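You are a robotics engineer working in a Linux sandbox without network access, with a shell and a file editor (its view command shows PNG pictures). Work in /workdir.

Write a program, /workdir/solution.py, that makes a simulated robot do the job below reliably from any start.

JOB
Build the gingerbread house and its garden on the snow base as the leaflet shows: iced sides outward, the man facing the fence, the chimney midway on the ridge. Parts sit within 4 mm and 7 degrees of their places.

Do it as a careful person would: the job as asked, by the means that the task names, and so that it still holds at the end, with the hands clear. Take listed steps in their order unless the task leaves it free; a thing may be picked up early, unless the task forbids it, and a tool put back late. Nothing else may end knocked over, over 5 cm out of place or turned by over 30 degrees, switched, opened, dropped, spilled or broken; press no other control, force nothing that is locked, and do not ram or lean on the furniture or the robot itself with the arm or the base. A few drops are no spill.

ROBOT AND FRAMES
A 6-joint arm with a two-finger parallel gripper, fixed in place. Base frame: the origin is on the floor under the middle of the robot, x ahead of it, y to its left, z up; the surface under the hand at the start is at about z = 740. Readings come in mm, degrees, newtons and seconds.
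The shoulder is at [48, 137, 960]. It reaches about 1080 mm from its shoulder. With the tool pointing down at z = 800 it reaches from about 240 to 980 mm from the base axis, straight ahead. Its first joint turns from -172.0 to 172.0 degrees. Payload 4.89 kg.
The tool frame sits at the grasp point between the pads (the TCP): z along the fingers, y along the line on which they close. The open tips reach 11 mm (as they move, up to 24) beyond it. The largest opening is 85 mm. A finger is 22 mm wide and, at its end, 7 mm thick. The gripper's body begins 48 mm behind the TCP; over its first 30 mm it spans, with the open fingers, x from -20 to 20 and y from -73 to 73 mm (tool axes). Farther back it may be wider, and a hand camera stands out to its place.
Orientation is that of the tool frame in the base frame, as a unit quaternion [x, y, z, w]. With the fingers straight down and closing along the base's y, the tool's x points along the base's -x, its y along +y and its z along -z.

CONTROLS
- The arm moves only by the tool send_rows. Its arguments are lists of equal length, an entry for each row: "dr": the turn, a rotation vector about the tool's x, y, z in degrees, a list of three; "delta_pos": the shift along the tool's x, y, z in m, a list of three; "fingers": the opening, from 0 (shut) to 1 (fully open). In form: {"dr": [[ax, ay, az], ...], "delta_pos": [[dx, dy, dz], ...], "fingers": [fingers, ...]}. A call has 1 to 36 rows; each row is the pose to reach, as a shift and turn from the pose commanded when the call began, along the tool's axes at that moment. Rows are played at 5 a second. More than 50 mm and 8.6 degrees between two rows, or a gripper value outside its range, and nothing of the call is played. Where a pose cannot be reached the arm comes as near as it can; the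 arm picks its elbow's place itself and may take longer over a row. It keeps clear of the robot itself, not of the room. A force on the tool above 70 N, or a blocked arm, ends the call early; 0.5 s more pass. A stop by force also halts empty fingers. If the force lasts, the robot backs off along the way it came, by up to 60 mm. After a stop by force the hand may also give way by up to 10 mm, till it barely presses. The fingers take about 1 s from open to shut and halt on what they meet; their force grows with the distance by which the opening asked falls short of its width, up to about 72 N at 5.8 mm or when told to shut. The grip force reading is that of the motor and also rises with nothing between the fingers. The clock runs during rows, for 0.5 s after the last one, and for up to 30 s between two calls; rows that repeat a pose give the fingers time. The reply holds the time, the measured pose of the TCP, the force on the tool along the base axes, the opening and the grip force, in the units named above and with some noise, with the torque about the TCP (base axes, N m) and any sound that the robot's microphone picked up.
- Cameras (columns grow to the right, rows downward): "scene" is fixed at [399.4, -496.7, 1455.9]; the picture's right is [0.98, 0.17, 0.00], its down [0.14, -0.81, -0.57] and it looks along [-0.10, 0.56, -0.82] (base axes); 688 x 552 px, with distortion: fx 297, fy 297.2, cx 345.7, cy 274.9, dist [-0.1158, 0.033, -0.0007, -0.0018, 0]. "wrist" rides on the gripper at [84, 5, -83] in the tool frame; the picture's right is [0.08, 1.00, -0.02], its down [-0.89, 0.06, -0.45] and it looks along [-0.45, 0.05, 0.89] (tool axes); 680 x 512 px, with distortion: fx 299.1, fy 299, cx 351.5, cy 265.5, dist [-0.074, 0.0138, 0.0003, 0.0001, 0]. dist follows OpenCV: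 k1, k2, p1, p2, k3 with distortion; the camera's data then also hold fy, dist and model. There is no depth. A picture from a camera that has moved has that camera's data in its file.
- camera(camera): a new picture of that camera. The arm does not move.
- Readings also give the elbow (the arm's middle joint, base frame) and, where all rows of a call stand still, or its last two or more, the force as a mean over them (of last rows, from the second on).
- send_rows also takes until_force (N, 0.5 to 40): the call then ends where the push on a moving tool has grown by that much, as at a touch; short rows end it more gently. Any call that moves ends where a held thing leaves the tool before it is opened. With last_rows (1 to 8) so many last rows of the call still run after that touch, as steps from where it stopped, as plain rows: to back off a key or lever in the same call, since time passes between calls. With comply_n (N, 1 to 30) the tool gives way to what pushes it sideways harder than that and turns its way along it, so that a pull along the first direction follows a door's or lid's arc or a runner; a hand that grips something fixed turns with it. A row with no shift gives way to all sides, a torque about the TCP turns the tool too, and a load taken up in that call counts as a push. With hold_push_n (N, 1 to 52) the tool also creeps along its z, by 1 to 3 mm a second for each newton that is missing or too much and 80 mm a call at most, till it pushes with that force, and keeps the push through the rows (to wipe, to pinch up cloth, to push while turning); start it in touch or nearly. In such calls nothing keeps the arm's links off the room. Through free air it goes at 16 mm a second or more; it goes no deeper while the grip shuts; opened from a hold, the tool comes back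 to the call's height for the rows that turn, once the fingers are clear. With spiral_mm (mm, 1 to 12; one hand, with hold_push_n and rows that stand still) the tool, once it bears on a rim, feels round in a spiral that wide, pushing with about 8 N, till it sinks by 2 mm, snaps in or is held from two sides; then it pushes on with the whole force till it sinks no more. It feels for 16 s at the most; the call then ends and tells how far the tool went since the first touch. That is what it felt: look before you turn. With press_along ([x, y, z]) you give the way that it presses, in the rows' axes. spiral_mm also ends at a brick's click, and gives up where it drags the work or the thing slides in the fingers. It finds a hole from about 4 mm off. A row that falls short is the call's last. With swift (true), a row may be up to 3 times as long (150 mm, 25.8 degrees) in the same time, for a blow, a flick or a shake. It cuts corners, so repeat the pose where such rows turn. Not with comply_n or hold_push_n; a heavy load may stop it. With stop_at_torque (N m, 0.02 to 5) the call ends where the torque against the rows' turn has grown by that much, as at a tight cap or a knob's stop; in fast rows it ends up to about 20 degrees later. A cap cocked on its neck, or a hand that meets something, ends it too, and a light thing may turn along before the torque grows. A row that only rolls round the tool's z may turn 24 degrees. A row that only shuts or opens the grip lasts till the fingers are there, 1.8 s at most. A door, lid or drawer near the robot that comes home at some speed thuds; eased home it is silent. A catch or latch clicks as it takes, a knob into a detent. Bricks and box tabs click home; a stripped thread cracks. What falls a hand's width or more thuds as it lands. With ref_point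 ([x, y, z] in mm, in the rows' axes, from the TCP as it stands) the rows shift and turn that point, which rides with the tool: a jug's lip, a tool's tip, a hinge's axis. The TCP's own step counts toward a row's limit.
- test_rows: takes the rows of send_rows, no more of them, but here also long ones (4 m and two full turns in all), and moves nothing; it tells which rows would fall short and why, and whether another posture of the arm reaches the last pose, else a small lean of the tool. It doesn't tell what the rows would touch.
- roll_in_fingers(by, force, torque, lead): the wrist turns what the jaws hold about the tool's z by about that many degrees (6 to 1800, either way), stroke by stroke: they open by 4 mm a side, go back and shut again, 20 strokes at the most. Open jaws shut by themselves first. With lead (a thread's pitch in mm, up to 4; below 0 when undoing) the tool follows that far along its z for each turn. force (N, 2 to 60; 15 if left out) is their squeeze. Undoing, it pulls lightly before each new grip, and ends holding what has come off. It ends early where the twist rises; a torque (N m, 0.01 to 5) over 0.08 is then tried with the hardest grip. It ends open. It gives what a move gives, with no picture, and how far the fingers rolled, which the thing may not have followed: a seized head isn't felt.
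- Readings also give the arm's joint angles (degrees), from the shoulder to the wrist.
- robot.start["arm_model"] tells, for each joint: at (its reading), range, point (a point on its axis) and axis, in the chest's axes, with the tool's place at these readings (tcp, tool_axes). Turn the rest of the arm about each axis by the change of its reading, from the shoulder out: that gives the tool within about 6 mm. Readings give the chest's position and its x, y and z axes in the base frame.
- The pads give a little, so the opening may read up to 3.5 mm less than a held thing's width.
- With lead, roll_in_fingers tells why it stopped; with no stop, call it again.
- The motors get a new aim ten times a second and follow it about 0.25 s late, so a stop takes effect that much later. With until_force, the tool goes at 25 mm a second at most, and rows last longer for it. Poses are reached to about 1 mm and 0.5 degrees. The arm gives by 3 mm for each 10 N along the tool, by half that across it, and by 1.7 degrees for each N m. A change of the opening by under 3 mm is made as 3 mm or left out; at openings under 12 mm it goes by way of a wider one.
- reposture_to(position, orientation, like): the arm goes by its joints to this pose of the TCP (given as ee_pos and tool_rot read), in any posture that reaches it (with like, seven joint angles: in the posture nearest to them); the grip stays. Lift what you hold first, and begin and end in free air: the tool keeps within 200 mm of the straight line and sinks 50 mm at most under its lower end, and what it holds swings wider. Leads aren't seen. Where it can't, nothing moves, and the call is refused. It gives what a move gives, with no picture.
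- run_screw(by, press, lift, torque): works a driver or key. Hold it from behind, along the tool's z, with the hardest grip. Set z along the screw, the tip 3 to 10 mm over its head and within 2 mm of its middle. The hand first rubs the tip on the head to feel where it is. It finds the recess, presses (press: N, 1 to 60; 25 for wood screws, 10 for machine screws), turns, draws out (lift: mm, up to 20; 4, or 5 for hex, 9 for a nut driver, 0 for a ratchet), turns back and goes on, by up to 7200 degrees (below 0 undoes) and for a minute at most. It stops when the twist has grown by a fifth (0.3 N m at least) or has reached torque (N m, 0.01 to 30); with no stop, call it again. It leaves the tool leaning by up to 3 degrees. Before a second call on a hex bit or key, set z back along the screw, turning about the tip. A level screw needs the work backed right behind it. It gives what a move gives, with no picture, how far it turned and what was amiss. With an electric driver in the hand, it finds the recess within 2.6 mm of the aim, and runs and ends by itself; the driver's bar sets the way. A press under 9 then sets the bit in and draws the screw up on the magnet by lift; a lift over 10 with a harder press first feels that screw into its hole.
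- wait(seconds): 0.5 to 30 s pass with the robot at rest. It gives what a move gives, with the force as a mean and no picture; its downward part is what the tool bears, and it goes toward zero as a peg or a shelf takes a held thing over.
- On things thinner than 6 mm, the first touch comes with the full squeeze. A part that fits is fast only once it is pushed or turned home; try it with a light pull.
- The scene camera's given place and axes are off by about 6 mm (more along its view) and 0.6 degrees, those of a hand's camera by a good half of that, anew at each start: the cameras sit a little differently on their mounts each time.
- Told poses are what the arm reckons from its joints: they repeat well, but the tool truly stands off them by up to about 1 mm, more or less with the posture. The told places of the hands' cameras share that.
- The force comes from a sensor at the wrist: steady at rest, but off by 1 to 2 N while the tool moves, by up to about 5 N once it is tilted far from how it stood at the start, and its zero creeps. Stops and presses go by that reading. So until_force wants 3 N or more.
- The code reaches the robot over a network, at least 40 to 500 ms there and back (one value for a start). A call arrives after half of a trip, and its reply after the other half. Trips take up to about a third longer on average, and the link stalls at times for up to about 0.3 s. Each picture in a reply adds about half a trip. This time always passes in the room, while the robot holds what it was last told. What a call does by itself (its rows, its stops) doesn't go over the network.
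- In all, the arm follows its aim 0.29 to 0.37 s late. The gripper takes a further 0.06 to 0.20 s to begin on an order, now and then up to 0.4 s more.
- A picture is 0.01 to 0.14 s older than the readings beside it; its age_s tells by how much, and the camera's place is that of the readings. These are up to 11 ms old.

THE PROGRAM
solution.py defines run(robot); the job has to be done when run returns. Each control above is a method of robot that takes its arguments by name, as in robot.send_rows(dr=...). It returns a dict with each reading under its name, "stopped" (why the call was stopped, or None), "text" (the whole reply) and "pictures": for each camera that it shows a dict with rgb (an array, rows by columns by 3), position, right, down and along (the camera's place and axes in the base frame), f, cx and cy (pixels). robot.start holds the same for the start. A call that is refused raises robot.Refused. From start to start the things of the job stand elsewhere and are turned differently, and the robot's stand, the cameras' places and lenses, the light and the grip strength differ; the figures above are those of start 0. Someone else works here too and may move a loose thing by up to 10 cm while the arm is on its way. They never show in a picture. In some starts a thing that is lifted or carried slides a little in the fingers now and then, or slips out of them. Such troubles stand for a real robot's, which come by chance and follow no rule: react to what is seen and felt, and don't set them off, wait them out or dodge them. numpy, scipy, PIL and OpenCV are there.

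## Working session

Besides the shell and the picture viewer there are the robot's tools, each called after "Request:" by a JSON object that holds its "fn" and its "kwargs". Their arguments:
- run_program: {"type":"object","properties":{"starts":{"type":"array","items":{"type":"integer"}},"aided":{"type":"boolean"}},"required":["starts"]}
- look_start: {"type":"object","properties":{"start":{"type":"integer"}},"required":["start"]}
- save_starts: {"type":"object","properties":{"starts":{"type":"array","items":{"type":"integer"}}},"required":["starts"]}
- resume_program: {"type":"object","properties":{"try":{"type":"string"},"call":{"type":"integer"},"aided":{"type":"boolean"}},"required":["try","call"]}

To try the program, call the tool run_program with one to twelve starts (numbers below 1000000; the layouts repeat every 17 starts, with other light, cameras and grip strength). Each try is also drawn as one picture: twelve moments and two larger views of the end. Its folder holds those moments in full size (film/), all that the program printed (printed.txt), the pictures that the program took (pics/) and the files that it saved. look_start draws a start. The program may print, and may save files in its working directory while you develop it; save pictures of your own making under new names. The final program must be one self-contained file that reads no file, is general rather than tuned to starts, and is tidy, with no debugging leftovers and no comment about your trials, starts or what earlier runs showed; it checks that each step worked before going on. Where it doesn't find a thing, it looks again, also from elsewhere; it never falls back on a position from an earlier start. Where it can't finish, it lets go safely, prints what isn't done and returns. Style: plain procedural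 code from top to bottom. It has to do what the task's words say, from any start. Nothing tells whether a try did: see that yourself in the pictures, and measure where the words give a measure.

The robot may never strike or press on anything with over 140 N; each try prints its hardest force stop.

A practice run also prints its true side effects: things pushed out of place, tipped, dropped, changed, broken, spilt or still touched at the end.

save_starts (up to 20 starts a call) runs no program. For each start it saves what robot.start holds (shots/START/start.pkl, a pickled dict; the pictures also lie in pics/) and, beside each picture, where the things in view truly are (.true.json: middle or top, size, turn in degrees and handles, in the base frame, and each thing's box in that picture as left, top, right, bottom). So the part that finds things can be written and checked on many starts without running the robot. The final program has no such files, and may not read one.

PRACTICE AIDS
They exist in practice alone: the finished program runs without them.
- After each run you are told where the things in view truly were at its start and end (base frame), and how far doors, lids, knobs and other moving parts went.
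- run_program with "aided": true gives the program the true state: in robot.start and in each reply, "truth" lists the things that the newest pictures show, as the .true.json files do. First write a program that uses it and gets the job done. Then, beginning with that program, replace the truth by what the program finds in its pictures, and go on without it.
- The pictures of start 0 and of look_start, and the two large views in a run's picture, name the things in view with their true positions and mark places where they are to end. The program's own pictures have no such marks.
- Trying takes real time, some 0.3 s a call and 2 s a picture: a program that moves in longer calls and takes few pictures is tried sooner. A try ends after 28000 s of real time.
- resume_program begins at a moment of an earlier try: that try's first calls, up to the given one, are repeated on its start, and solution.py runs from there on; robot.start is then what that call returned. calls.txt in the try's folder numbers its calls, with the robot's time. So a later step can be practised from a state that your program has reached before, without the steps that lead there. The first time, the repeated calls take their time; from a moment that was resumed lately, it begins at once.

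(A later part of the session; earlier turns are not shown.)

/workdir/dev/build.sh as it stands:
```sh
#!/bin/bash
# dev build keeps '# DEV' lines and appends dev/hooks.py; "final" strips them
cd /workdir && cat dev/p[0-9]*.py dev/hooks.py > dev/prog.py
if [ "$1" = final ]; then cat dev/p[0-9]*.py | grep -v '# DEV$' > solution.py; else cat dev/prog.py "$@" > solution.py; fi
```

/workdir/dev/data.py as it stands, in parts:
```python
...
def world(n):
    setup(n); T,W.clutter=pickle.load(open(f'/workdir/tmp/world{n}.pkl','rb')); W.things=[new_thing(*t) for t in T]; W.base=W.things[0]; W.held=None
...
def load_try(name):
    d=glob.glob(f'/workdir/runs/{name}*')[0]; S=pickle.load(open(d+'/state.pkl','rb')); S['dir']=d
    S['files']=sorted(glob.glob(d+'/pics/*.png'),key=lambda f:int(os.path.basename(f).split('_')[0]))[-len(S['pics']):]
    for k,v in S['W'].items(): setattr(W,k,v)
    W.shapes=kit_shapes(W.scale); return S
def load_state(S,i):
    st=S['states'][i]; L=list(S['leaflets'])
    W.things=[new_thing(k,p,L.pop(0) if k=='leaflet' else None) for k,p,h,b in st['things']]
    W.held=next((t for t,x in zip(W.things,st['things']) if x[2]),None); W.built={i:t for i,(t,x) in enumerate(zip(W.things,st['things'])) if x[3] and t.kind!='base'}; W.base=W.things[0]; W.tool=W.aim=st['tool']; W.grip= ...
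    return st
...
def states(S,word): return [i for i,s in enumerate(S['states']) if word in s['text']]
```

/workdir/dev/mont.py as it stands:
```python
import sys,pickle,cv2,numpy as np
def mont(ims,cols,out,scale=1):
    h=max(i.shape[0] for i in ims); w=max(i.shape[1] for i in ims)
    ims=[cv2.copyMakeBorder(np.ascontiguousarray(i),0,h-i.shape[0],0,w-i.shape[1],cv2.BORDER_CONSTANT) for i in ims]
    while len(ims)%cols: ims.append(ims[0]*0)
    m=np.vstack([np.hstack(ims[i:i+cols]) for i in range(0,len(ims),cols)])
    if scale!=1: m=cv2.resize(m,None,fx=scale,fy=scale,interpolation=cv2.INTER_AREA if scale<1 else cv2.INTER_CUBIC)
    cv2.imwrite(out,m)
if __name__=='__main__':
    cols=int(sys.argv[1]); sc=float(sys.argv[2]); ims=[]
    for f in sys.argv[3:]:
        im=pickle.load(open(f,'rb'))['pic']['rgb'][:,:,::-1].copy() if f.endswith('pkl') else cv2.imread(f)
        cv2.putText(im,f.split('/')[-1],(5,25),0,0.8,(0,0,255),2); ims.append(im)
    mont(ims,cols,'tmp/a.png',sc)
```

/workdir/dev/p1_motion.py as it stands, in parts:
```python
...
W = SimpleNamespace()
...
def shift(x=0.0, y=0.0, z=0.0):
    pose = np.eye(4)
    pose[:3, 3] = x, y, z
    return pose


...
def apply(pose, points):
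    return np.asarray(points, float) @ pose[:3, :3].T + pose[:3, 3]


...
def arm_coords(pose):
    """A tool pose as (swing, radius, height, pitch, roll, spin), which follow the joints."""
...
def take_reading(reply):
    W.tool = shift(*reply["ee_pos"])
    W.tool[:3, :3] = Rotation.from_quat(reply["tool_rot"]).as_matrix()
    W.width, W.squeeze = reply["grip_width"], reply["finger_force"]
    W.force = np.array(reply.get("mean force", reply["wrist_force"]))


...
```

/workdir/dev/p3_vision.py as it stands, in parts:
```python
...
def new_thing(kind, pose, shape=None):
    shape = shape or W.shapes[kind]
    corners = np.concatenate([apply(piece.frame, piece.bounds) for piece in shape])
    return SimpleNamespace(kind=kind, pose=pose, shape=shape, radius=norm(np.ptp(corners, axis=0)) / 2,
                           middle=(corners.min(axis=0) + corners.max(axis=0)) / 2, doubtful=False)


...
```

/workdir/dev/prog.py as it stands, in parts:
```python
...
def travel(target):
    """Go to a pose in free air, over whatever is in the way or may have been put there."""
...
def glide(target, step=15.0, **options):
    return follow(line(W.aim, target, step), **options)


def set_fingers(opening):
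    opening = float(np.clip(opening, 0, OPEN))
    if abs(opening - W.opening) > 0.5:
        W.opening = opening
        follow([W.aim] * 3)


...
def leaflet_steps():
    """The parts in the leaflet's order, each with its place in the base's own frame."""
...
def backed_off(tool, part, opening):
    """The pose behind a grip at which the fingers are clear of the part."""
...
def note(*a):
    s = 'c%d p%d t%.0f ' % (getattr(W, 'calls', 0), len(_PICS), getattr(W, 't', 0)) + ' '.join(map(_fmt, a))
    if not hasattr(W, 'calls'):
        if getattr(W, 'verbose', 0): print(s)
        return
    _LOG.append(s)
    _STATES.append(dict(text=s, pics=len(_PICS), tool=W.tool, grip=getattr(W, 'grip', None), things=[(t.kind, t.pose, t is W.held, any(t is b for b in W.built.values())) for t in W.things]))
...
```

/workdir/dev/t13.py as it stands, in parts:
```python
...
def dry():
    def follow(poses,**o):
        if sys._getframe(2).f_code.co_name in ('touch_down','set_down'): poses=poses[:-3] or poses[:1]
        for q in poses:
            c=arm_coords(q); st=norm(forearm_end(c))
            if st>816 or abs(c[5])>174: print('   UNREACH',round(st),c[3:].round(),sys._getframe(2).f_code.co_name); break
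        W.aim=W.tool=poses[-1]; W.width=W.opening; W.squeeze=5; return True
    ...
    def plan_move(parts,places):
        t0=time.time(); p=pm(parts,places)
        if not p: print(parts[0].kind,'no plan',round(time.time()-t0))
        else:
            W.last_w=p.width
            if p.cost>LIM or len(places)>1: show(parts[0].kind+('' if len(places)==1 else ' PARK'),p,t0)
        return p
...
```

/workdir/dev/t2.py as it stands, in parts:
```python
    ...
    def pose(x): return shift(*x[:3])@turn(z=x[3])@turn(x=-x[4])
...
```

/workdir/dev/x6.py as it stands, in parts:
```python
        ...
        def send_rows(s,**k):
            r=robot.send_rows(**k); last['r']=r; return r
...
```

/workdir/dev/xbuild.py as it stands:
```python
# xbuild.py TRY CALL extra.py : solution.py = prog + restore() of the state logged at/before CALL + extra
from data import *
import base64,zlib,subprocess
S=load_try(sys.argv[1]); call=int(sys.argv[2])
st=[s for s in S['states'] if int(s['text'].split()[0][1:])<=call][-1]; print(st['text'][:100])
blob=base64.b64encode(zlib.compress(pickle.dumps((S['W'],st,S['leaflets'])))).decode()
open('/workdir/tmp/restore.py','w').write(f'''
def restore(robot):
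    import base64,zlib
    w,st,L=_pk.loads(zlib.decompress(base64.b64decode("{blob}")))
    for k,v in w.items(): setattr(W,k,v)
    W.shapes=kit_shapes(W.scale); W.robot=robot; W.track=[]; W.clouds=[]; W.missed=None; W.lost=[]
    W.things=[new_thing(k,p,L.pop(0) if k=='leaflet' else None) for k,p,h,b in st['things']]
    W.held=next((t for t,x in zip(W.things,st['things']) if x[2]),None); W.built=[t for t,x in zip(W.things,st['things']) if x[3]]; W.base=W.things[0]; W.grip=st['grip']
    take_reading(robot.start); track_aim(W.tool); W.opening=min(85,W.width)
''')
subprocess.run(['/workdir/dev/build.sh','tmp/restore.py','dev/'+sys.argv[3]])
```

```bash
cd /workdir/dev && sed -i 's/def follow(poses,\*\*o)/def follow(poses,f=None,**o)/' t13.py && export OMP_NUM_THREADS=1 && (timeout 560 python3 t13.py "['018_start222']" 4 > ../tmp/o1.txt 2>&1 &) ; cat > t35.py <<'E'
from data import *
for n in list(range(204,213))+['015_start213','015_start214']+['018_start%d'%k for k in (215,218,219,220)]:
    if isinstance(n,str): S=load_try(n); load_state(S,states(S,'==')[0])
    else: world(n)
    st=leaflet_steps(); W.things=[t for t in W.things if not t.kind.endswith(('gable','wall'))]+[new_thing(k,W.base.pose@p) for k,p in st[:4]]; out=str(n)[-3:]
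    for k,pl in st[4:6]:
        p=plan_move([t for t in W.things if t.kind=='roof' and t.pose[2,2]>.99],[W.base.pose@pl])
        if not p: out+=' NONE'; continue
        out+=' | %.1f %s %s'%(p.cost,np.round(apply(p.grip,[0,0,24.5])/W.scale),arm_coords(p.end@p.grip)[3:].round()); p.part.pose=p.end
    print(out)
E
timeout 500 python3 t35.py; sleep 45; cat ../tmp/o1.txt
```

```text
204 | 7.1 [ 4. -5. 18.] [-48.  35.  77.] | 2.8 [ 0. -5. 11.] [40.  1. 88.]
205 | 2.8 [ 0. -5. 11.] [ -23.  -34. -143.] | 2.9 [ 0. -5. 11.] [-4. 40. -7.]
206 | 2.8 [ 0. -5. 11.] [-15. -38.  23.] | 2.8 [ 0. -5. 11.] [-14.  38. -23.]
207 | 2.9 [ 0. -5. 11.] [  1. -40.  -2.] | 2.9 [ 0. -5. 11.] [-25.  32. -41.]
208 | 2.8 [ 0. -5. 11.] [-16. -37.  26.] | 2.8 [ 0. -5. 11.] [-10.  39. -16.]
209 | 2.8 [ 0. -5. 11.] [ -24.  -33. -142.] | 5.4 [-0. -5. 14.] [-37.  34. -22.]
210 | 2.8 [ 0. -5. 11.] [-40.  -1. -91.] | 2.8 [ 0. -5. 11.] [40.  1. 88.]
211 | 4.3 [-3. -5. 14.] [ -22.  -37. -128.] | 3.1 [ 0. -5. 11.] [  15.   37. -155.]
212 | 3.8 [-3. -5. 14.] [  3. -42.  12.] | 2.8 [ 0. -5. 11.] [ -9.  39. -14.]
213 | 2.8 [ 0. -5. 11.] [-12. -38.  19.] | 2.8 [ 0. -5. 11.] [-15.  38. -23.]
214 | 2.8 [ 0. -5. 11.] [ -33.  -24. -122.] | 2.8 [ 0. -5. 11.] [13. 38. 20.]
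215 | 2.8 [ 0. -5. 11.] [-17. -37.  27.] | 2.8 [ 0. -5. 11.] [-12.  38. -19.]
218 | 2.8 [ 0. -5. 11.] [ -23.  -34. -143.] | 3.5 [ 0. -5. 11.] [-4. 40. -7.]
219 | 2.8 [ 0. -5. 11.] [-13. -38.  20.] | 2.8 [ 0. -5. 11.] [-12.  38. -19.]
220 | 2.8 [ 0. -5. 11.] [  3. -40.  -5.] | 2.8 [ 0. -5. 11.] [-25.  32. -42.]
```

```bash
cd /workdir/dev; cat ../tmp/o1.txt; pgrep -fa t13; ./build.sh
```

```text
== 018_start222
side wall      cost 7.3/7.7 tip [-30.   0.  59.] w 7 lean 15 [ 11.  10. -39.] [15. -3. 11.] room 7.2 25.0 1.1
upper tree     cost 3.4/4.9 tip [ 0.  0. 50.] w 6 lean 0 [  -0.   -0. -102.] [ 0.  0. 22.] room 12.4 3.1 7.3
upper tree     cost 3.4/4.9 tip [ 0.  0. 50.] w 6 lean 0 [  -0.   -0. -102.] [0. 0. 5.] room 11.9 3.1 2.8
purple gumdrop cost 2.5/5.5 tip [0. 0. 8.] w 15 lean 0 [ 0. -0. 65.] [   0.    0. -117.] room 8.2 2.0 9.9
yellow gumdrop cost 3.7/6.2 tip [ 4.  0. 12.] w 15 lean 15 [  -6.   14. -114.] [  9. -12.  51.] room 9.2 2.4 13.2
red gumdrop    cost 3.7/6.2 tip [-4.  0. 12.] w 15 lean 15 [ -11.   10. -139.] [14. -5. 17.] room 8.3 2.4 12.5
pop            cost 5.1/7.7 tip [ 3.  0. 48.] w 21 lean 30 [-34. -41. -44.] [ 22. -20.  40.] room 3.8 15.3 1.3
pop no plan 1
pop PARK       cost 6.8/8.4 tip [ 3.  0. 45.] w 21 lean 75 [ -0.  -6. -86.] [  3.   6. 121.] room 4.6 4.9 0.8
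pop            cost 4.8/8.0 tip [ 0.  0. 48.] w 21 lean 45 [ 10.  35. 107.] [-38. -27. 150.] room 3.0 22.0 0.6
total 66
```

Request:
{"fn": "run_program", "kwargs": {"starts": [216,217,218,220,224,226], "aided": true}}

```text
start 216: the program ran to its end; ended at 1096 s after 613 calls; force stops 0; side effects: none; picture: runs/027_start216/film.png
truly, at the start (base frame, mm): snow base middle [762.0, 134.0, 740.0], turned -91.0 degrees; window gable middle [889.0, 421.0, 792.0], turned 86.0 degrees; door gable middle [852.0, 424.0, 792.0], turned 86.0 degrees; side wall middle [816.0, 427.0, 769.0], turned 86.0 degrees; roof panel middle [590.0, 347.0, 742.0], turned -118.0 degrees; lower tree half middle [838.0, -115.0, 770.0], turned -109.0 degrees; upper tree half middle [814.0, -198.0, 769.0], turned -107.0 degrees; biscuit fence middle [769.0, -94.0, 756.0], turned 73.0 degrees; cake pop middle [605.0, -173.0, 739.0], turned 155.0 degrees; side wall middle [780.0, 429.0, 769.0], turned 86.0 degrees; roof panel middle [549.0, 17.0, 742.0], turned 164.0 degrees; lower tree half middle [804.0, -105.0, 770.0], turned 73.0 degrees; upper tree half middle [779.0, -187.0, 769.0], turned -107.0 degrees; biscuit fence middle [734.0, -84.0, 756.0], turned 73.0 degrees; cake pop middle [725.0, -327.0, 739.0], turned 86.0 degrees; gingerbread man middle [744.0, -177.0, 771.0], turned 73.0 degrees
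truly, at the end (base frame, mm): snow base middle [762.0, 135.0, 740.0], turned -91.0 degrees; window gable middle [861.0, 132.0, 794.0], turned 89.0 degrees; door gable middle [755.0, 135.0, 794.0], turned -91.0 degrees; side wall middle [807.0, 84.0, 771.0], turned -2.0 degrees; roof panel middle [807.0, 95.0, 832.0], turned -1.0 degrees; lower tree half middle [811.0, 237.0, 772.0], turned 89.0 degrees; upper tree half middle [806.0, 31.0, 788.0], turned 179.0 degrees; biscuit fence middle [663.0, 81.0, 758.0], turned 89.0 degrees; cake pop middle [717.0, 179.0, 769.0], turned 73.0 degrees; side wall middle [809.0, 183.0, 771.0], turned 179.0 degrees; roof panel middle [809.0, 172.0, 832.0], turned 179.0 degrees; lower tree half middle [806.0, 30.0, 772.0], turned -91.0 degrees; upper tree half middle [810.0, 238.0, 788.0], turned -1.0 degrees; biscuit fence middle [666.0, 193.0, 758.0], turned 89.0 degrees; cake pop middle [714.0, 232.0, 769.0], turned -1.0 degrees; gingerbread man middle [711.0, 51.0, 773.0], turned -91.0 degrees
real 1213 cpu 100 troubles 0

start 217: the program ran to its end; ended at 1251 s after 762 calls; force stops 0; side effects: none; picture: runs/027_start217/film.png
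truly, at the start (base frame, mm): snow base middle [726.0, 247.0, 747.0], turned -84.0 degrees; window gable middle [762.0, 477.0, 799.0], turned 82.0 degrees; door gable middle [798.0, 472.0, 799.0], turned 82.0 degrees; side wall middle [726.0, 483.0, 776.0], turned 82.0 degrees; roof panel middle [443.0, 416.0, 749.0], turned -35.0 degrees; lower tree half middle [780.0, 12.0, 777.0], turned 93.0 degrees; upper tree half middle [783.0, -74.0, 776.0], turned -87.0 degrees; biscuit fence middle [707.0, 9.0, 763.0], turned 93.0 degrees; cake pop middle [533.0, 144.0, 746.0], turned -89.0 degrees; side wall middle [690.0, 488.0, 776.0], turned 82.0 degrees; roof panel middle [549.0, -43.0, 749.0], turned -104.0 degrees; lower tree half middle [743.0, 10.0, 777.0], turned 93.0 degrees; upper tree half middle [747.0, -75.0, 776.0], turned -87.0 degrees; biscuit fence middle [671.0, 7.0, 763.0], turned 93.0 degrees; cake pop middle [880.0, -162.0, 746.0], turned -115.0 degrees; gingerbread man middle [711.0, -77.0, 778.0], turned 93.0 degrees
truly, at the end (base frame, mm): snow base middle [726.0, 247.0, 747.0], turned -84.0 degrees; window gable middle [824.0, 257.0, 801.0], turned 96.0 degrees; door gable middle [719.0, 246.0, 801.0], turned -84.0 degrees; side wall middle [776.0, 203.0, 778.0], turned 5.0 degrees; roof panel middle [768.0, 290.0, 838.0], turned -174.0 degrees; lower tree half middle [782.0, 149.0, 779.0], turned -84.0 degrees; upper tree half middle [782.0, 149.0, 795.0], turned 6.0 degrees; biscuit fence middle [633.0, 299.0, 777.0], turned 85.0 degrees; cake pop middle [670.0, 338.0, 776.0], turned -24.0 degrees; roof panel middle [775.0, 213.0, 838.0], turned 6.0 degrees; lower tree half middle [761.0, 354.0, 779.0], turned 96.0 degrees; upper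 tree half middle [762.0, 355.0, 795.0], turned 6.0 degrees; biscuit fence middle [635.0, 182.0, 765.0], turned 96.0 degrees; cake pop middle [679.0, 287.0, 776.0], turned 57.0 degrees; gingerbread man middle [684.0, 159.0, 780.0], turned -84.0 degrees; biscuit chimney middle [770.0, 251.0, 875.0], turned -84.0 degrees
Trying again, as the yellow gumdrop slipped out.
Trying again, as the yellow gumdrop is lost.
Trying again, as the figure rack is gone.
Trying again, as the figure rack is gone.
real 1419 cpu 112 troubles 5

start 218: the program ran to its end; ended at 1252 s after 680 calls; force stops 0; side effects: none; picture: runs/027_start218/film.png
truly, at the start (base frame, mm): snow base middle [641.0, 232.0, 742.0], turned -96.0 degrees; window gable middle [773.0, 482.0, 792.0], turned 89.0 degrees; door gable middle [808.0, 481.0, 792.0], turned 89.0 degrees; side wall middle [738.0, 483.0, 770.0], turned 89.0 degrees; roof panel middle [503.0, 500.0, 744.0], turned -163.0 degrees; lower tree half middle [762.0, -7.0, 770.0], turned 88.0 degrees; upper tree half middle [759.0, -90.0, 770.0], turned -92.0 degrees; biscuit fence middle [692.0, -5.0, 758.0], turned 88.0 degrees; cake pop middle [659.0, -257.0, 741.0], turned -6.0 degrees; side wall middle [703.0, 484.0, 770.0], turned 89.0 degrees; roof panel middle [556.0, -58.0, 744.0], turned -102.0 degrees; lower tree half middle [727.0, -6.0, 770.0], turned 88.0 degrees; upper tree half middle [724.0, -89.0, 770.0], turned -92.0 degrees; biscuit fence middle [656.0, -4.0, 758.0], turned 88.0 degrees; cake pop middle [602.0, -190.0, 741.0], turned -61.0 degrees; gingerbread man middle [689.0, -88.0, 771.0], turned 88.0 degrees
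truly, at the end (base frame, mm): snow base middle [641.0, 232.0, 742.0], turned -96.0 degrees; window gable middle [736.0, 223.0, 794.0], turned 84.0 degrees; door gable middle [634.0, 233.0, 794.0], turned -96.0 degrees; side wall middle [680.0, 180.0, 771.0], turned -6.0 degrees; roof panel middle [681.0, 191.0, 830.0], turned -6.0 degrees; lower tree half middle [675.0, 128.0, 772.0], turned 84.0 degrees; upper tree half middle [675.0, 128.0, 788.0], turned -6.0 degrees; biscuit fence middle [552.0, 295.0, 759.0], turned 84.0 degrees; cake pop middle [604.0, 329.0, 770.0], turned -11.0 degrees; side wall middle [690.0, 275.0, 771.0], turned 174.0 degrees; roof panel middle [689.0, 265.0, 830.0], turned 174.0 degrees; lower tree half middle [695.0, 327.0, 772.0], turned 84.0 degrees; upper tree half middle [696.0, 328.0, 788.0], turned -6.0 degrees; biscuit fence middle [541.0, 189.0, 759.0], turned 84.0 degrees; cake pop middle [600.0, 277.0, 770.0], turned 71.0 degrees; gingerbread man middle [585.0, 156.0, 773.0], turned -96.0 degrees
real 1394 cpu 98 troubles 0

start 220: the program ran to its end; ended at 342 s after 187 calls; force stops 0; side effects: house back broken; house door broken; house door is still touched; picture: runs/027_start220/film.png
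truly, at the start (base frame, mm): snow base middle [757.0, -156.0, 754.0], turned -92.0 degrees; window gable middle [793.0, 97.0, 809.0], turned 93.0 degrees; door gable middle [832.0, 100.0, 809.0], turned 93.0 degrees; side wall middle [754.0, 95.0, 784.0], turned 93.0 degrees; roof panel middle [620.0, 195.0, 756.0], turned -96.0 degrees; lower tree half middle [842.0, -371.0, 785.0], turned 89.0 degrees; upper tree half middle [840.0, -463.0, 784.0], turned -91.0 degrees; biscuit fence middle [764.0, -369.0, 771.0], turned 89.0 degrees; cake pop middle [393.0, -338.0, 752.0], turned -31.0 degrees; side wall middle [715.0, 93.0, 784.0], turned 93.0 degrees; roof panel middle [603.0, -389.0, 756.0], turned -171.0 degrees; lower tree half middle [803.0, -370.0, 785.0], turned 89.0 degrees; upper tree half middle [801.0, -463.0, 784.0], turned -91.0 degrees; biscuit fence middle [725.0, -368.0, 771.0], turned 89.0 degrees; cake pop middle [942.0, -382.0, 752.0], turned -79.0 degrees; gingerbread man middle [762.0, -462.0, 787.0], turned 89.0 degrees
truly, at the end (base frame, mm): snow base middle [757.0, -156.0, 754.0], turned -92.0 degrees; window gable middle [864.0, -160.0, 811.0], turned 88.0 degrees; door gable middle [675.0, 61.0, 912.0], turned 88.0 degrees; side wall middle [804.0, -212.0, 787.0], turned -2.0 degrees; roof panel middle [620.0, 195.0, 756.0], turned -96.0 degrees; biscuit fence middle [764.0, -369.0, 771.0], turned 89.0 degrees; cake pop middle [393.0, -338.0, 752.0], turned -31.0 degrees; side wall middle [808.0, -104.0, 787.0], turned 178.0 degrees; roof panel middle [603.0, -389.0, 756.0], turned -171.0 degrees; cake pop middle [942.0, -382.0, 752.0], turned -79.0 degrees; biscuit chimney middle [850.0, 202.0, 766.0], turned -29.0 degrees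; yellow gumdrop middle [624.0, -596.0, 757.0], turned 30.0 degrees; purple gumdrop middle [505.0, -134.0, 757.0], turned 178.0 degrees; wall rack middle [773.0, 96.0, 752.0], turned -87.0 degrees; gingerbread leaflet middle [1026.0, -136.0, 873.0], turned -90.0 degrees
Trying again, as the door gable did not come up.
Trying again, as the wall rack is gone.
Trying again, as the wall rack is gone.
Trying again, as the wall rack is gone.
Trying again, as the wall rack is gone.
real 404 cpu 62 troubles 5

start 224: the program ran to its end; ended at 1411 s after 710 calls; force stops 0; side effects: house back broken; picture: runs/027_start224/film.png
truly, at the start (base frame, mm): snow base middle [635.0, 328.0, 749.0], turned -52.0 degrees; window gable middle [587.0, 611.0, 801.0], turned 142.0 degrees; door gable middle [565.0, 582.0, 801.0], turned 142.0 degrees; side wall middle [542.0, 554.0, 778.0], turned 142.0 degrees; roof panel middle [383.0, 448.0, 751.0], turned -75.0 degrees; lower tree half middle [874.0, 244.0, 779.0], turned 130.0 degrees; upper tree half middle [927.0, 177.0, 778.0], turned -52.0 degrees; biscuit fence middle [817.0, 200.0, 765.0], turned 128.0 degrees; cake pop middle [704.0, -59.0, 748.0], turned 79.0 degrees; side wall middle [520.0, 525.0, 778.0], turned 142.0 degrees; roof panel middle [735.0, 104.0, 751.0], turned -42.0 degrees; lower tree half middle [846.0, 222.0, 779.0], turned 128.0 degrees; upper tree half middle [899.0, 154.0, 778.0], turned -52.0 degrees; biscuit fence middle [789.0, 177.0, 765.0], turned 128.0 degrees; cake pop middle [834.0, 15.0, 748.0], turned -32.0 degrees; gingerbread man middle [870.0, 132.0, 779.0], turned 128.0 degrees
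truly, at the end (base frame, mm): snow base middle [635.0, 328.0, 749.0], turned -52.0 degrees; window gable middle [728.0, 401.0, 799.0], turned 128.0 degrees; door gable middle [632.0, 327.0, 803.0], turned -52.0 degrees; side wall middle [700.0, 319.0, 780.0], turned 38.0 degrees; roof panel middle [649.0, 395.0, 825.0], turned -136.0 degrees; lower tree half middle [741.0, 266.0, 784.0], turned 128.0 degrees; upper tree half middle [726.0, 286.0, 799.0], turned -140.0 degrees; biscuit fence middle [591.0, 224.0, 767.0], turned 128.0 degrees; cake pop middle [538.0, 371.0, 778.0], turned 39.0 degrees; side wall middle [645.0, 389.0, 779.0], turned -142.0 degrees; roof panel middle [720.0, 300.0, 796.0], turned 41.0 degrees; lower tree half middle [607.0, 438.0, 780.0], turned 128.0 degrees; upper tree half middle [607.0, 438.0, 797.0], turned 38.0 degrees; biscuit fence middle [524.0, 312.0, 767.0], turned 128.0 degrees; cake pop middle [570.0, 334.0, 778.0], turned 112.0 degrees; gingerbread man middle [647.0, 232.0, 781.0], turned -52.0 degrees
real 1627 cpu 104 troubles 3

start 226: the program ran to its end; ended at 1317 s after 743 calls; force stops 0; side effects: none; picture: runs/027_start226/film.png
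truly, at the start (base frame, mm): snow base middle [686.0, 308.0, 751.0], turned -93.0 degrees; window gable middle [746.0, 598.0, 808.0], turned -83.0 degrees; door gable middle [786.0, 603.0, 808.0], turned -83.0 degrees; side wall middle [706.0, 594.0, 782.0], turned 97.0 degrees; roof panel middle [658.0, 741.0, 753.0], turned 174.0 degrees; lower tree half middle [782.0, 88.0, 783.0], turned 86.0 degrees; upper tree half middle [774.0, -6.0, 782.0], turned -94.0 degrees; biscuit fence middle [702.0, 94.0, 769.0], turned 86.0 degrees; cake pop middle [737.0, -124.0, 749.0], turned -120.0 degrees; side wall middle [667.0, 589.0, 782.0], turned 97.0 degrees; roof panel middle [463.0, 71.0, 753.0], turned -15.0 degrees; lower tree half middle [742.0, 91.0, 783.0], turned 85.0 degrees; upper tree half middle [735.0, -3.0, 782.0], turned -94.0 degrees; biscuit fence middle [662.0, 97.0, 769.0], turned 86.0 degrees; cake pop middle [810.0, 23.0, 757.0], turned 63.0 degrees; gingerbread man middle [695.0, 0.0, 784.0], turned 86.0 degrees
truly, at the end (base frame, mm): snow base middle [686.0, 308.0, 751.0], turned -93.0 degrees; window gable middle [795.0, 303.0, 810.0], turned 87.0 degrees; door gable middle [678.0, 309.0, 810.0], turned -93.0 degrees; side wall middle [733.0, 251.0, 784.0], turned -3.0 degrees; roof panel middle [734.0, 263.0, 851.0], turned -3.0 degrees; lower tree half middle [730.0, 192.0, 785.0], turned -93.0 degrees; upper tree half middle [730.0, 191.0, 803.0], turned 177.0 degrees; biscuit fence middle [575.0, 252.0, 771.0], turned 87.0 degrees; cake pop middle [640.0, 358.0, 782.0], turned 72.0 degrees; side wall middle [739.0, 360.0, 784.0], turned 177.0 degrees; roof panel middle [738.0, 348.0, 851.0], turned 177.0 degrees; lower tree half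 middle [743.0, 419.0, 785.0], turned 87.0 degrees; upper tree half middle [743.0, 419.0, 803.0], turned -3.0 degrees; biscuit fence middle [581.0, 375.0, 771.0], turned 87.0 degrees; cake pop middle [637.0, 416.0, 782.0], turned -6.0 degrees; gingerbread man middle [626.0, 218.0, 786.0], turned -93.0 degrees
real 1515 cpu 108 troubles 0
```

```bash
cd /workdir/dev
for r in 220 224; do echo "# $r"; awk '/== window/{p=1} /== roof/{p=0} p' ../runs/027_start$r/log.txt | grep -vE 'before|check (base|side|wall rack 0.[4-9])' | cut -d' ' -f1,2,4- | cut -c1-110 | head -42; done; python3 stats.py 027
```

```text
# 220
c88 p45 == window gable 3.30 [0.0 0.0 85.8] [-0.2 -0.0 83.9] [0.0 0.0 71.3]
c93 p47 check window gable 0.59 [0.1 0.4 0.1 0.2 -0.0 -0.0]
c97 p47 closing 2.02 4.50 64.80
c97 p47 gripped 7.23 4.50 64.80 [0.0 -0.5 -1.0 -0.1 0.1 -0.0]
c101 p48 in hand 3.20 63.10 T[0.5 0.9 1.6]/-0
c103 p48 left [0.2 -0.2 -2.2 -0.1 0.1 0.1] [-0.1 0.1 4.3]
c108 p50 placed window gable 0.19 1.70 1.68 T[0.2 -1.7 -0.8]/0
c108 p50 == side wall 2.88 [0.0 0.0 35.2] [-0.0 -0.1 83.2] [0.0 0.0 -16.1]
c116 p52 closing 2.02 5.10 63.00
c116 p52 gripped 7.23 5.10 63.00 [-0.0 0.3 -1.5 0.2 -0.2 -0.0]
c120 p53 in hand 4.80 61.70 T[-0.2 -0.7 1.7]/-0
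c122 p53 left [-0.4 -0.2 -2.4 -0.1 0.2 -0.0] [0.3 0.2 3.9]
c127 p55 placed side wall 0.55 2.16 1.36 T[-0.7 -1.3 0.4]/0
c127 p55 == side wall 2.96 [0.0 0.0 35.2] [0.3 -0.1 -96.4] [0.0 0.0 -23.9]
c135 p57 closing 2.02 5.80 63.30
c135 p57 gripped 7.23 5.80 63.30 [-0.3 -0.3 -0.4 -0.1 -0.1 -0.1]
c139 p58 in hand 5.10 63.10 T[-0.3 -0.2 -1.1]/-0
c141 p58 left [-0.1 -0.3 0.8 -0.1 0.2 0.1] [0.3 0.1 0.7]
c146 p60 placed side wall 0.44 2.69 1.26 T[0.1 -0.6 0.2]/0
c146 p60 == door gable 3.01 [0.0 0.0 79.2] [0.3 -0.3 -95.6] [0.0 0.0 68.3]
c150 p62 check door gable 0.55 [-0.3 -0.1 -0.1 -0.1 0.1 -0.1]
c154 p62 closing 2.02 3.80 65.40
c154 p62 gripped 7.23 3.80 65.40 [0.4 -0.0 -0.5 0.0 0.0 0.1]
c155 p62 REPLY stopped in row 2: the held thing left the tool; the commanded pose is  {} [0.1 -0.2 -1.2]
c155 p62 TROUBLE the door gable did not come up
c157 p63 in hand 3.50 9.70 T[0.8 0.4 -17.3]/-0
c157 p63 check wall rack 0.00 [-0.5 -0.6 -0.1 -0.0 0.0 0.2]
c163 p66 check wall rack 0.00 [0.4 0.2 0.6 0.1 0.0 0.1]
c163 p66 check wall rack 0.00 [0.4 0.2 0.6 0.1 0.0 0.1]
c163 p66 TROUBLE the wall rack is gone
c165 p67 in hand 3.20 9.70 T[0.6 -0.1 -17.2]/-0
c165 p67 check wall rack 0.00 [-0.5 -0.9 -0.1 -0.0 0.0 0.3]
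c171 p70 check wall rack 0.00 [0.5 0.3 0.5 0.1 0.0 0.1]
c171 p70 check wall rack 0.00 [0.5 0.3 0.5 0.1 0.0 0.1]
c171 p70 TROUBLE the wall rack is gone
c173 p71 in hand 3.20 9.80 T[0.5 -0.1 -17.2]/-1
c173 p71 check wall rack 0.00 [-0.3 0.3 -0.1 -0.0 0.0 0.3]
c179 p74 check wall rack 0.00 [0.1 0.2 0.4 0.1 0.2 0.1]
c179 p74 check wall rack 0.00 [0.1 0.2 0.4 0.1 0.2 0.1]
c179 p74 TROUBLE the wall rack is gone
c181 p75 in hand 3.20 10.20 T[0.5 0.2 -17.3]/-0
c181 p75 check wall rack 0.00 [-0.8 -0.8 -0.1 -0.0 0.0 0.2]
# 224
c83 p42 == window gable 3.04 [0.0 0.0 79.8] [-0.0 -0.1 77.7] [0.0 0.0 72.5]
c88 p44 check window gable 0.57 [-0.0 -0.3 -0.0 -0.1 0.0 0.2]
c92 p44 closing 1.75 3.90 63.40
c92 p44 gripped 6.69 3.90 63.40 [-0.4 0.0 -0.7 -0.1 0.1 -0.1]
c96 p45 in hand 3.10 62.10 T[-0.2 0.2 1.4]/-0
c98 p45 left [-0.1 -0.3 -1.7 -0.1 0.0 -0.1] [0.1 -0.7 3.3]
c103 p47 placed window gable 0.15 2.34 0.58 T[-0.3 -18.6 -4.1]/22
c112 p51 placed window gable 0.12 1.35 0.90 T[-0.4 -18.5 -4.1]/22
c112 p51 TROUBLE not seen home
c112 p51 == side wall 2.78 [0.0 0.0 35.2] [0.0 -0.0 75.7] [0.0 0.0 -14.9]
c121 p53 closing 1.75 4.30 61.30
c121 p53 gripped 6.69 4.30 61.30 [0.2 0.2 -0.6 0.1 0.0 0.1]
c125 p54 in hand 3.90 61.30 T[0.0 -0.0 0.9]/-0
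c127 p54 left [-0.3 -0.1 -1.7 0.2 0.0 0.1] [0.3 -0.1 3.8]
c132 p56 placed side wall 0.32 1.31 0.61 T[-0.3 -0.9 -1.1]/0
c132 p56 == side wall 7.99 [-29.9 0.0 59.1] [-5.5 13.9 -111.6] [13.5 6.5 -25.3]
c140 p58 closing 1.75 6.20 13.60
c140 p58 gripped 6.69 6.20 13.60 [-0.5 -0.4 -1.2 -0.0 -0.1 -0.0]
c144 p59 in hand 6.20 14.20 T[0.1 -0.7 0.7]/-0
c146 p59 left [0.5 0.2 -1.0 0.1 -0.1 -0.1] [-0.3 0.8 6.5]
c151 p61 placed side wall 0.48 2.84 1.12 T[0.1 0.4 -1.3]/0
c151 p61 == door gable 2.70 [0.0 0.0 73.0] [0.0 -0.1 -102.8] [0.0 0.0 69.7]
c155 p63 check door gable 0.43 [-0.4 -0.5 -0.2 -0.3 0.1 -0.1]
c159 p63 closing 1.75 6.20 13.80
c159 p63 gripped 6.69 6.20 13.80 [0.5 -0.3 -1.1 0.2 -0.0 -0.2]
c163 p64 in hand 6.20 14.00 T[0.1 -0.5 1.6]/-0
c165 p64 left [0.3 0.7 -2.1 0.1 -0.1 0.3] [0.3 -0.5 4.9]
c170 p66 placed door gable 0.41 2.44 0.75 T[-0.5 -0.6 -1.3]/0
gable    before [-0.2 -0.2  1.4] p85|[0.8 0.7 2.1 0. ] in [0.2 0.2 1.6] p85|[0.7 0.9 2.2 0. ] placed [-0.3 -0.6 -0.2] p85|[0.6 1.5 1.1 0. ]
      left [-2. -2. -2. -1. -1. -0.] score [43. 52. 56.] [0. 0. 0.]
wall     before [-0.1 -0.1  1.4] p85|[0.5 0.7 1.9 0. ] in [-0.1 -0.2  1.2] p85|[0.7 0.9 1.4 0. ] placed [0.1 0.  0. ] p85|[0.8 1.  1.  0. ]
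      left [-4. -2. -2. -1. -1.  1.] score [47. 49. 53.] [0. 0. 0.]
roof     before [0.  0.8 0.9] p85|[0.6 1.1 1.5 0. ] in [-0.2  0.9  0.3] p85|[0.8 1.4 1.4 0.6] placed [-0.5 -0.9 -0.8] p85|[1.2 9.9 5.9 0.6]
      left [-3. -2. -1. -1.  0.  2.] score [52. 53. 56.] [0. 0. 0.]
chimney 
      left [-4. -2. -1. -1. -0.  0.] score [45. 47. 50.] [0. 0. 0.]
lower    before [0.4 0.2 1.6] p85|[0.9 1.1 2.1 0. ] in [ 0.1 -0.1  1.1] p85|[0.6 0.8 2.1 1. ] placed [ 0.6 -0.6 -0.4] p85|[1.5 1.5 1.5 1. ]
      left [-3. -3. -2. -2. 11. 38.] score [26. 37. 38.] [0. 0. 0.]
upper    before [0.1 0.1 1.1] p85|[0.7 1.3 1.2 0. ] in [0.2 0.2 0.9] p85|[0.7 0.5 1.3 1. ] placed [ 0.3 -0.6 -0.1] p85|[0.8 1.1 0.7 0. ]
      left [-2. -0. -0.  1.  5. 40.] score [32. 35. 44.] [0. 0. 0.]
gumdrop 
      left [-4. -3. -2. -1. -1. -1.] score [57. 63. 66.] [0. 0. 0.]
pop      before [ 0.6 -0.1  0. ] p85|[1.  0.9 0.7 1. ] in [ 0.1 -0.2 -0.7] p85|[0.5 0.6 3.1 1. ] placed [ 0.8  0.3 -0.2] p85|[3.  2.4 0.4 5.6]
      left [-4. -4. -4. -3. -2. -2.] score [45. 50. 62.] [0. 0. 0.]
man      before [ 0.  -0.6  0.3] p85|[0.9 0.7 1.2 0. ] in [0.  0.  0.1] p85|[1.1 0.7 1.3 0. ] placed [-0.6  0.3 -0.1] p85|[1.  0.9 1.  0. ]
      left [-1. -0. -0.  9. 10. 10.] score [50. 50. 51.] [0. 0. 0.]
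fence    before [0.2 0.3 0.3] p85|[1.1 0.9 1.7 0.6] in [-0.1  0.3  0.6] p85|[0.5 0.6 1.2 0.6] placed [-0.3  1.1 -0.6] p85|[1.  1.9 1.5 0. ]
      left [-3. -1. -1.  7. 13. 23.] score [17. 20. 33.] [0. 0. 0.]
```

```bash
cd /workdir/dev && cat > grips.py <<'E'
import sys,glob
for d in sorted(sum([glob.glob(f'/workdir/runs/{p}*/log.txt') for p in sys.argv[1:]],[])):
    out=d.split('/')[-2][-3:]; n=0; lw=None
    for l in open(d):
        w=l.split()
        if len(w)<5: continue
        if w[3]=='closing': n+=1; short=float(w[4])
        if w[3]=='gripped':
            if w[4]!=lw: out+=' |%.1f:'%float(w[4]); lw=w[4]
            out+=' %d(%.1f,%.1f,%.0f)'%(n,short,float(w[4])-float(w[5]),float(w[6])); n=0
    print(out)
E
python3 grips.py 027; ls x*.py; cat $(ls -t x[0-9]*.py | head -1); cat t24.py | head -30
```

```text
216 |6.7: 1(1.8,0.4,12) 1(1.8,0.4,12) 1(1.8,0.8,7) 1(1.8,0.8,7) |21.1: 2(1.1,0.5,5) 2(1.1,0.5,5) |24.7: 3(-0.5,-1.2,6) |5.8: 1(0.2,0.2,3) 3(0.4,0.5,13) 3(0.4,0.5,14) 4(0.5,0.5,12) |15.3: 3(0.9,0.6,3) 1(0.6,0.6,2) 1(0.6,0.3,1) |21.0: 1(0.8,0.7,2) 3(1.3,1.1,2) |6.7: 1(1.8,0.4,6) 1(1.8,0.4,14) 1(1.8,0.1,14)
217 |6.7: 1(1.8,1.1,18) 1(1.8,0.4,3) 1(1.8,0.4,3) 1(1.8,0.4,4) |21.0: 4(1.9,0.2,4) 4(1.9,0.2,4) |24.7: 5(0.5,-1.4,4) |5.7: 3(0.4,0.1,3) 4(0.4,1.4,20) 5(0.5,1.4,20) 5(0.5,1.4,20) |15.3: 2(0.7,0.1,2) 4(1.1,0.8,1) 4(1.1,0.8,1) |20.9: 12(3.5,2.7,1) 10(3.0,2.4,1) |6.7: 1(1.8,0.4,19) 1(1.8,-0.2,3) 1(1.8,-0.2,5)
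218 |6.5: 1(1.0,-0.0,9) 1(1.0,-0.0,3) 1(1.0,0.4,8) 2(1.1,-0.0,6) |20.4: 3(1.5,0.3,4) 2(1.1,0.3,4) |23.9: 3(-0.5,-1.3,5) |5.6: 1(0.1,0.5,8) 1(0.1,0.2,3) 1(0.1,0.2,5) 1(0.1,0.2,4) |14.8: 1(0.6,0.5,2) 4(1.1,0.9,3) 1(0.6,0.5,1) |20.3: 3(1.3,2.3,3) 5(1.8,1.6,2) |6.5: 1(1.0,-0.0,6) 2(1.1,-0.0,7) 1(1.0,-0.0,3)
220 |7.2: 1(2.0,2.7,65) 1(2.0,2.1,63) 1(2.0,1.4,63) 1(2.0,3.4,65)
224 |6.7: 1(1.8,2.8,63) 1(1.8,2.4,61) 1(1.8,0.5,14) 1(1.8,0.5,14) |21.0: 2(1.1,0.7,5) 2(1.1,0.7,5) |24.7: 3(-0.5,-1.4,6) |5.7: 1(0.2,0.2,7) 4(0.4,0.2,14) 3(0.4,0.2,13) 4(0.4,0.2,14) |15.3: 3(0.9,0.9,3) 1(0.6,0.5,3) 1(0.6,0.1,2) |20.9: 4(1.6,1.4,2) 2(1.1,1.0,2) |6.7: 1(1.8,0.5,8) 1(1.8,0.5,15) 1(1.8,2.0,63)
226 |7.4: 1(2.1,0.3,7) 1(2.1,1.8,27) 1(2.1,1.5,27) 1(2.1,0.6,28) |23.2: 4(1.9,0.9,5) 3(1.5,0.3,4) |27.2: 3(-0.5,-1.6,4) |6.3: 1(0.8,-0.2,3) 1(0.8,0.4,7) 2(0.9,0.4,5) 1(0.8,0.7,33) |16.9: 1(0.6,0.5,1) 3(0.9,0.5,2) 5(1.2,0.8,2) |23.1: 2(1.1,0.8,1) 3(1.3,1.1,1) 1(0.8,0.8,1) |7.4: 1(2.1,0.3,8) 1(2.1,0.3,6) 1(2.1,0.3,30)
x1.py
x10.py
x11.py
x12.py
x13.py
x14.py
x15.py
x2.py
x3.py
x4.py
x5.py
x6.py
x7.py
x8.py
x9.py
xbuild.py
xlib.py
def _run(robot):
    restore(robot); rng=np.random.default_rng(1)
    def fing(vals,dy=0,dz=0):
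        W.opening=vals[-1]; n=len(vals)
        r=robot.send_rows(dr=[[0,0,0]]*n,delta_pos=[[0,dy/1000,dz/1000]]*n,fingers=[v/85 for v in vals]); take_reading(r); W.aim=W.aim@shift(0,dy,dz); return r
    for part in [t for t in W.things if t.kind in FLAT or is_round(t.kind)]:
        plan=plan_move([part],[part.pose])
        if not plan: continue
        g=plan.start@plan.grip; w=plan.width; set_fingers(w+12)
        ready=backed_off(g,part,w+12); travel(ready); glide(g,until_force=6); y=0; out=''
        if is_round(part.kind):
            for s in (0.6,1.0,1.0,1.4,1.4,1.4,1.8,1.8,1.8):
                fing([w+rng.uniform(6,7)]*2,0,-1); r=fing([w-s]+[w-.4]*3,0,1); out+=' %.1f>%.1f/%.1f'%(s,r['grip_width'],r['finger_force'])
        else:
          for k in range(16 if 'tree' in part.kind else 8):
            p=rng.uniform(12,13.5); y2=rng.uniform(-1.2,1.2) if k%2==0 else y
            b=fing([p]*2,y2-y,-1); r=fing([4.85]+[5.5]*3,0,1); out+=' %.1f/%.0f'%(r['grip_width'],r['finger_force']); y=y2
        note(part.kind,w,out)
        fing([w+12]); glide(ready)
import sys,glob,numpy as np,cv2
R=[l.split()[4:] for l in open(glob.glob(f'/workdir/runs/{sys.argv[1]}*')[0]+'/log.txt') if ' D ' in l]
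D=np.array([r[1:] for r in R],float)  # w dy p before a width force dt
im=np.full((900,1400,3),255,np.uint8)
def panel(i,j,x,y,xr,yr,c,title):
    x0,y0=50+j*460,20+i*440
    cv2.rectangle(im,(x0,y0),(x0+400,y0+390),(0,0,0)); cv2.putText(im,title,(x0+5,y0+15),0,0.45,(0,0,0))
    for t in np.linspace(*xr,5): cv2.putText(im,'%.1f'%t,(int(x0+400*(t-xr[0])/(xr[1]-xr[0]))-10,y0+405),0,0.4,(0,0,0))
    for t in np.linspace(*yr,5): cv2.putText(im,'%.1f'%t,(x0-35,int(y0+390-390*(t-yr[0])/(yr[1]-yr[0]))),0,0.4,(0,0,0))
    for a,b,k in zip(x,y,c): cv2.circle(im,(int(x0+400*(a-xr[0])/(xr[1]-xr[0])),int(y0+390-390*(b-yr[0])/(yr[1]-yr[0]))),3,(0,0,255) if k else (255,0,0),-1)
for i,m in enumerate((D[:,0]>D[:,0].mean(),D[:,0]<D[:,0].mean())):
    d=D[m]; top=D[:,6].max(); F=np.minimum(d[:,6],top*0.4)
    panel(i,0,d[:,4],F,(4.3,6.3),(0,top*.45),d[:,2]<12,'force vs asked (red: from <12)')
    panel(i,1,d[:,4],d[:,3],(4.3,6.3),(7,23),d[:,6]>top*.6,'before vs asked (red FULL)')
    panel(i,2,d[:,4],d[:,5]+np.random.uniform(-.08,.08,len(d)),(4.3,6.3),(3.5,7.5),d[:,6]>0.5,'width vs asked (red: force)')
cv2.imwrite('/workdir/tmp/a.png',im); print(len(D),(D[:,6]>D[:,6].max()*.6).sum())
```

```bash
cd /workdir/dev
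sed -i "s/W.built=\[t for t,x in zip(W.things,st\['things'\]) if x\[3\]\]/W.built=dict(enumerate(t for t,x in zip(W.things,st['things']) if x[3] and t.kind!='base'))/" xbuild.py
cat > x16.py <<'E'
def _run(robot):
    restore(robot); rng=np.random.default_rng(1)
    def fing(vals,dy=0,dz=0):
        W.opening=vals[-1]; n=len(vals)
        r=robot.send_rows(dr=[[0,0,0]]*n,delta_pos=[[0,dy/1000,dz/1000]]*n,fingers=[v/85 for v in vals]); take_reading(r); W.aim=W.aim@shift(0,dy,dz); return r
    for k in range(36):
        p=[rng.uniform(12,13.5),rng.uniform(8.3,9.3),rng.uniform(6.5,7.3)][k%3]; a=rng.uniform(4.6,5.6)
        fing([14]); b=fing([p]*2,0,-1); r=fing([a]*4,0,1); note('E',p,b['grip_width'],a,r['grip_width'])
    for part in [t for t in W.things if t.kind in ('side wall','door gable','lower tree','upper tree')]:
        plan=plan_move([part],[part.pose])
        if not plan: continue
        g=plan.start@plan.grip; w=plan.width; set_fingers(w+12)
        ready=backed_off(g,part,w+12); travel(ready); glide(g,until_force=6); y=0
        V=[(4.85,5.5),(5.1,5.5),(5.1,5.1),(4.85,w),(5.4,5.4),(5.1,w+.4)] if 'tree' in part.kind else [(w-.7,w-.7),(w-1,w-1),(w-1.3,w-1.3),(w-1.6,w-1),(w-1.6,w-.3),(w-2.1,w-.8)]
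        for k in range(24 if 'tree' in part.kind else 36):
            p=rng.uniform(12,13.5) if k//6%2 else w+rng.uniform(1.8,2.8); y2=rng.uniform(-.7,.7); a,h=V[k%6]
            b=fing([p]*2,y2-y,-1); r=fing([a]+[h]*3,0,1); y=y2
            note('D',w,p,b['grip_width'],a,h,r['grip_width'],r['finger_force'],y,r['t']-b['t'])
        fing([w+12]); glide(ready)
E
cat > t36.py <<'E'
import sys,glob,collections
L=[l.split()[3:] for l in open(glob.glob(f'/workdir/runs/{sys.argv[1]}*')[0]+'/log.txt')]
E=[[float(x) for x in l[1:]] for l in L if l and l[0]=='E']
for k in range(3): print('from~%.0f'%E[k][0],' '.join('%.1f>%.1f'%(e[2],e[3]) for e in sorted(E[k::3],key=lambda e:e[2]))) if E else 0
D=collections.defaultdict(list)
for l in L:
    if l and l[0]=='D':
        w,p,b,a,h,g,f,y,dt=map(float,l[1:]); D[w,a,h,p>11.5].append('%.0f'%f)
last=None
for k in sorted(D):
    if k[:3]!=last: print('\n',k[:3],end='')
    last=k[:3]; print(' far:' if k[3] else ' near:',*D[k],end='')
E
grep -m1 '== window' ../runs/027_start2{26,17,20,24}/log.txt | cut -c1-50; python3 xbuild.py 027_start226 $(grep -m1 '== window' ../runs/027_start226/log.txt | cut -d' ' -f1 | tr -d c) x16.py
```

```text
../runs/027_start226/log.txt:c72 p37 t156 == windo
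../runs/027_start217/log.txt:c73 p37 t147 == windo
../runs/027_start220/log.txt:c88 p45 t178 == windo
../runs/027_start224/log.txt:c83 p42 t184 == windo
c72 p37 t156 == window gable 3.93 [-6.5 0.0 85.6] [5.5 13.9 -67.1] [-5.2 -14.1 110.6]
```

Request:
{"fn": "resume_program", "kwargs": {"try": "027_start226", "call": 72}}

```text
start 226: the program ran to its end; ended at 1014 s after 546 calls; force stops 0; side effects: the hand isn't clear of house crown0; picture: runs/028_start226/film.png
truly, at the start (base frame, mm): snow base middle [686.0, 308.0, 751.0], turned -93.0 degrees; window gable middle [746.0, 598.0, 808.0], turned -83.0 degrees; door gable middle [786.0, 603.0, 808.0], turned -83.0 degrees; side wall middle [706.0, 594.0, 782.0], turned 97.0 degrees; roof panel middle [658.0, 741.0, 753.0], turned 174.0 degrees; lower tree half middle [782.0, 88.0, 783.0], turned 86.0 degrees; upper tree half middle [774.0, -6.0, 782.0], turned -94.0 degrees; biscuit fence middle [702.0, 94.0, 769.0], turned 86.0 degrees; cake pop middle [737.0, -124.0, 749.0], turned -120.0 degrees; side wall middle [667.0, 589.0, 782.0], turned 97.0 degrees; roof panel middle [463.0, 71.0, 753.0], turned -15.0 degrees; lower tree half middle [742.0, 91.0, 783.0], turned 85.0 degrees; upper tree half middle [735.0, -3.0, 782.0], turned -94.0 degrees; biscuit fence middle [662.0, 97.0, 769.0], turned 86.0 degrees; cake pop middle [810.0, 23.0, 757.0], turned 63.0 degrees; gingerbread man middle [695.0, 0.0, 784.0], turned 86.0 degrees
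truly, at the end (base frame, mm): snow base middle [686.0, 308.0, 751.0], turned -93.0 degrees; window gable middle [746.0, 600.0, 808.0], turned -83.0 degrees; door gable middle [785.0, 605.0, 808.0], turned -83.0 degrees; side wall middle [707.0, 596.0, 782.0], turned 97.0 degrees; roof panel middle [658.0, 741.0, 753.0], turned 174.0 degrees; lower tree half middle [781.0, 88.0, 783.0], turned 86.0 degrees; upper tree half middle [774.0, -7.0, 782.0], turned -94.0 degrees; biscuit fence middle [702.0, 94.0, 769.0], turned 85.0 degrees; cake pop middle [737.0, -124.0, 749.0], turned -120.0 degrees; side wall middle [666.0, 590.0, 782.0], turned 97.0 degrees; roof panel middle [463.0, 71.0, 753.0], turned -15.0 degrees; lower tree half middle [741.0, 91.0, 783.0], turned 86.0 degrees; upper tree half middle [733.0, -3.0, 782.0], turned -94.0 degrees; biscuit fence middle [662.0, 98.0, 769.0], turned 85.0 degrees; cake pop middle [810.0, 23.0, 757.0], turned 63.0 degrees; gingerbread man middle [694.0, 0.0, 784.0], turned 85.0 degrees
real 823 cpu 6 troubles 0
```

```bash
cd /workdir/dev && python3 t36.py 028
```

```text
from~13 4.6>5.3 4.7>5.6 4.7>4.7 4.8>4.7 4.9>5.6 5.0>4.7 5.0>5.6 5.3>4.7 5.3>4.3 5.4>4.7 5.4>5.6 5.5>5.3
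from~9 4.7>5.6 4.7>4.7 4.7>4.0 4.8>4.0 4.8>5.3 4.9>4.7 4.9>4.3 5.0>5.3 5.1>4.7 5.2>5.6 5.2>5.6 5.5>5.9
from~7 4.7>5.9 4.8>5.6 4.8>5.6 5.0>6.5 5.1>4.3 5.1>4.3 5.1>5.6 5.1>6.8 5.2>6.5 5.3>6.8 5.5>5.6 5.6>4.7

 (6.33, 4.85, 5.5) near: 6 4 4 3 1 5 2 3 far: 5 4 2 5 0 6 6 5
 (6.33, 4.85, 6.33) near: 0 0 1 3 0 0 2 0 far: 0 0 0 0 0 0 0 1
 (6.33, 5.1, 5.1) near: 34 5 5 5 34 0 4 35 far: 0 0 6 33 0 0 5 0
 (6.33, 5.1, 5.5) near: 0 0 5 4 3 0 2 2 far: 0 0 5 7 0 0 0 0
 (6.33, 5.1, 6.73) near: 0 0 0 0 0 0 0 0 far: 0 0 0 0 0 0 0 0
 (6.33, 5.4, 5.4) near: 0 0 3 4 4 0 3 0 far: 0 0 1 0 0 0 5 0
 (7.39, 5.29, 6.59) near: 0 1 0 0 0 0 1 3 3 far: 0 0 3 4 0 0 3 3 4
 (7.39, 5.79, 6.39) near: 1 0 0 1 5 2 3 4 3 far: 1 0 0 3 1 0 4 4 4
 (7.39, 5.79, 7.09) near: 0 0 0 1 0 0 2 3 1 far: 0 0 0 4 0 0 3 3 4
 (7.39, 6.09, 6.09) near: 27 0 2 5 4 1 28 28 3 far: 2 0 1 3 27 1 28 28 28
 (7.39, 6.39, 6.39) near: 1 0 0 0 4 2 3 3 3 far: 0 0 0 2 2 2 3 3 4
 (7.39, 6.69, 6.69) near: 2 0 0 4 4 0 4 3 3 far: 0 0 0 1 1 0 2 3 3
```

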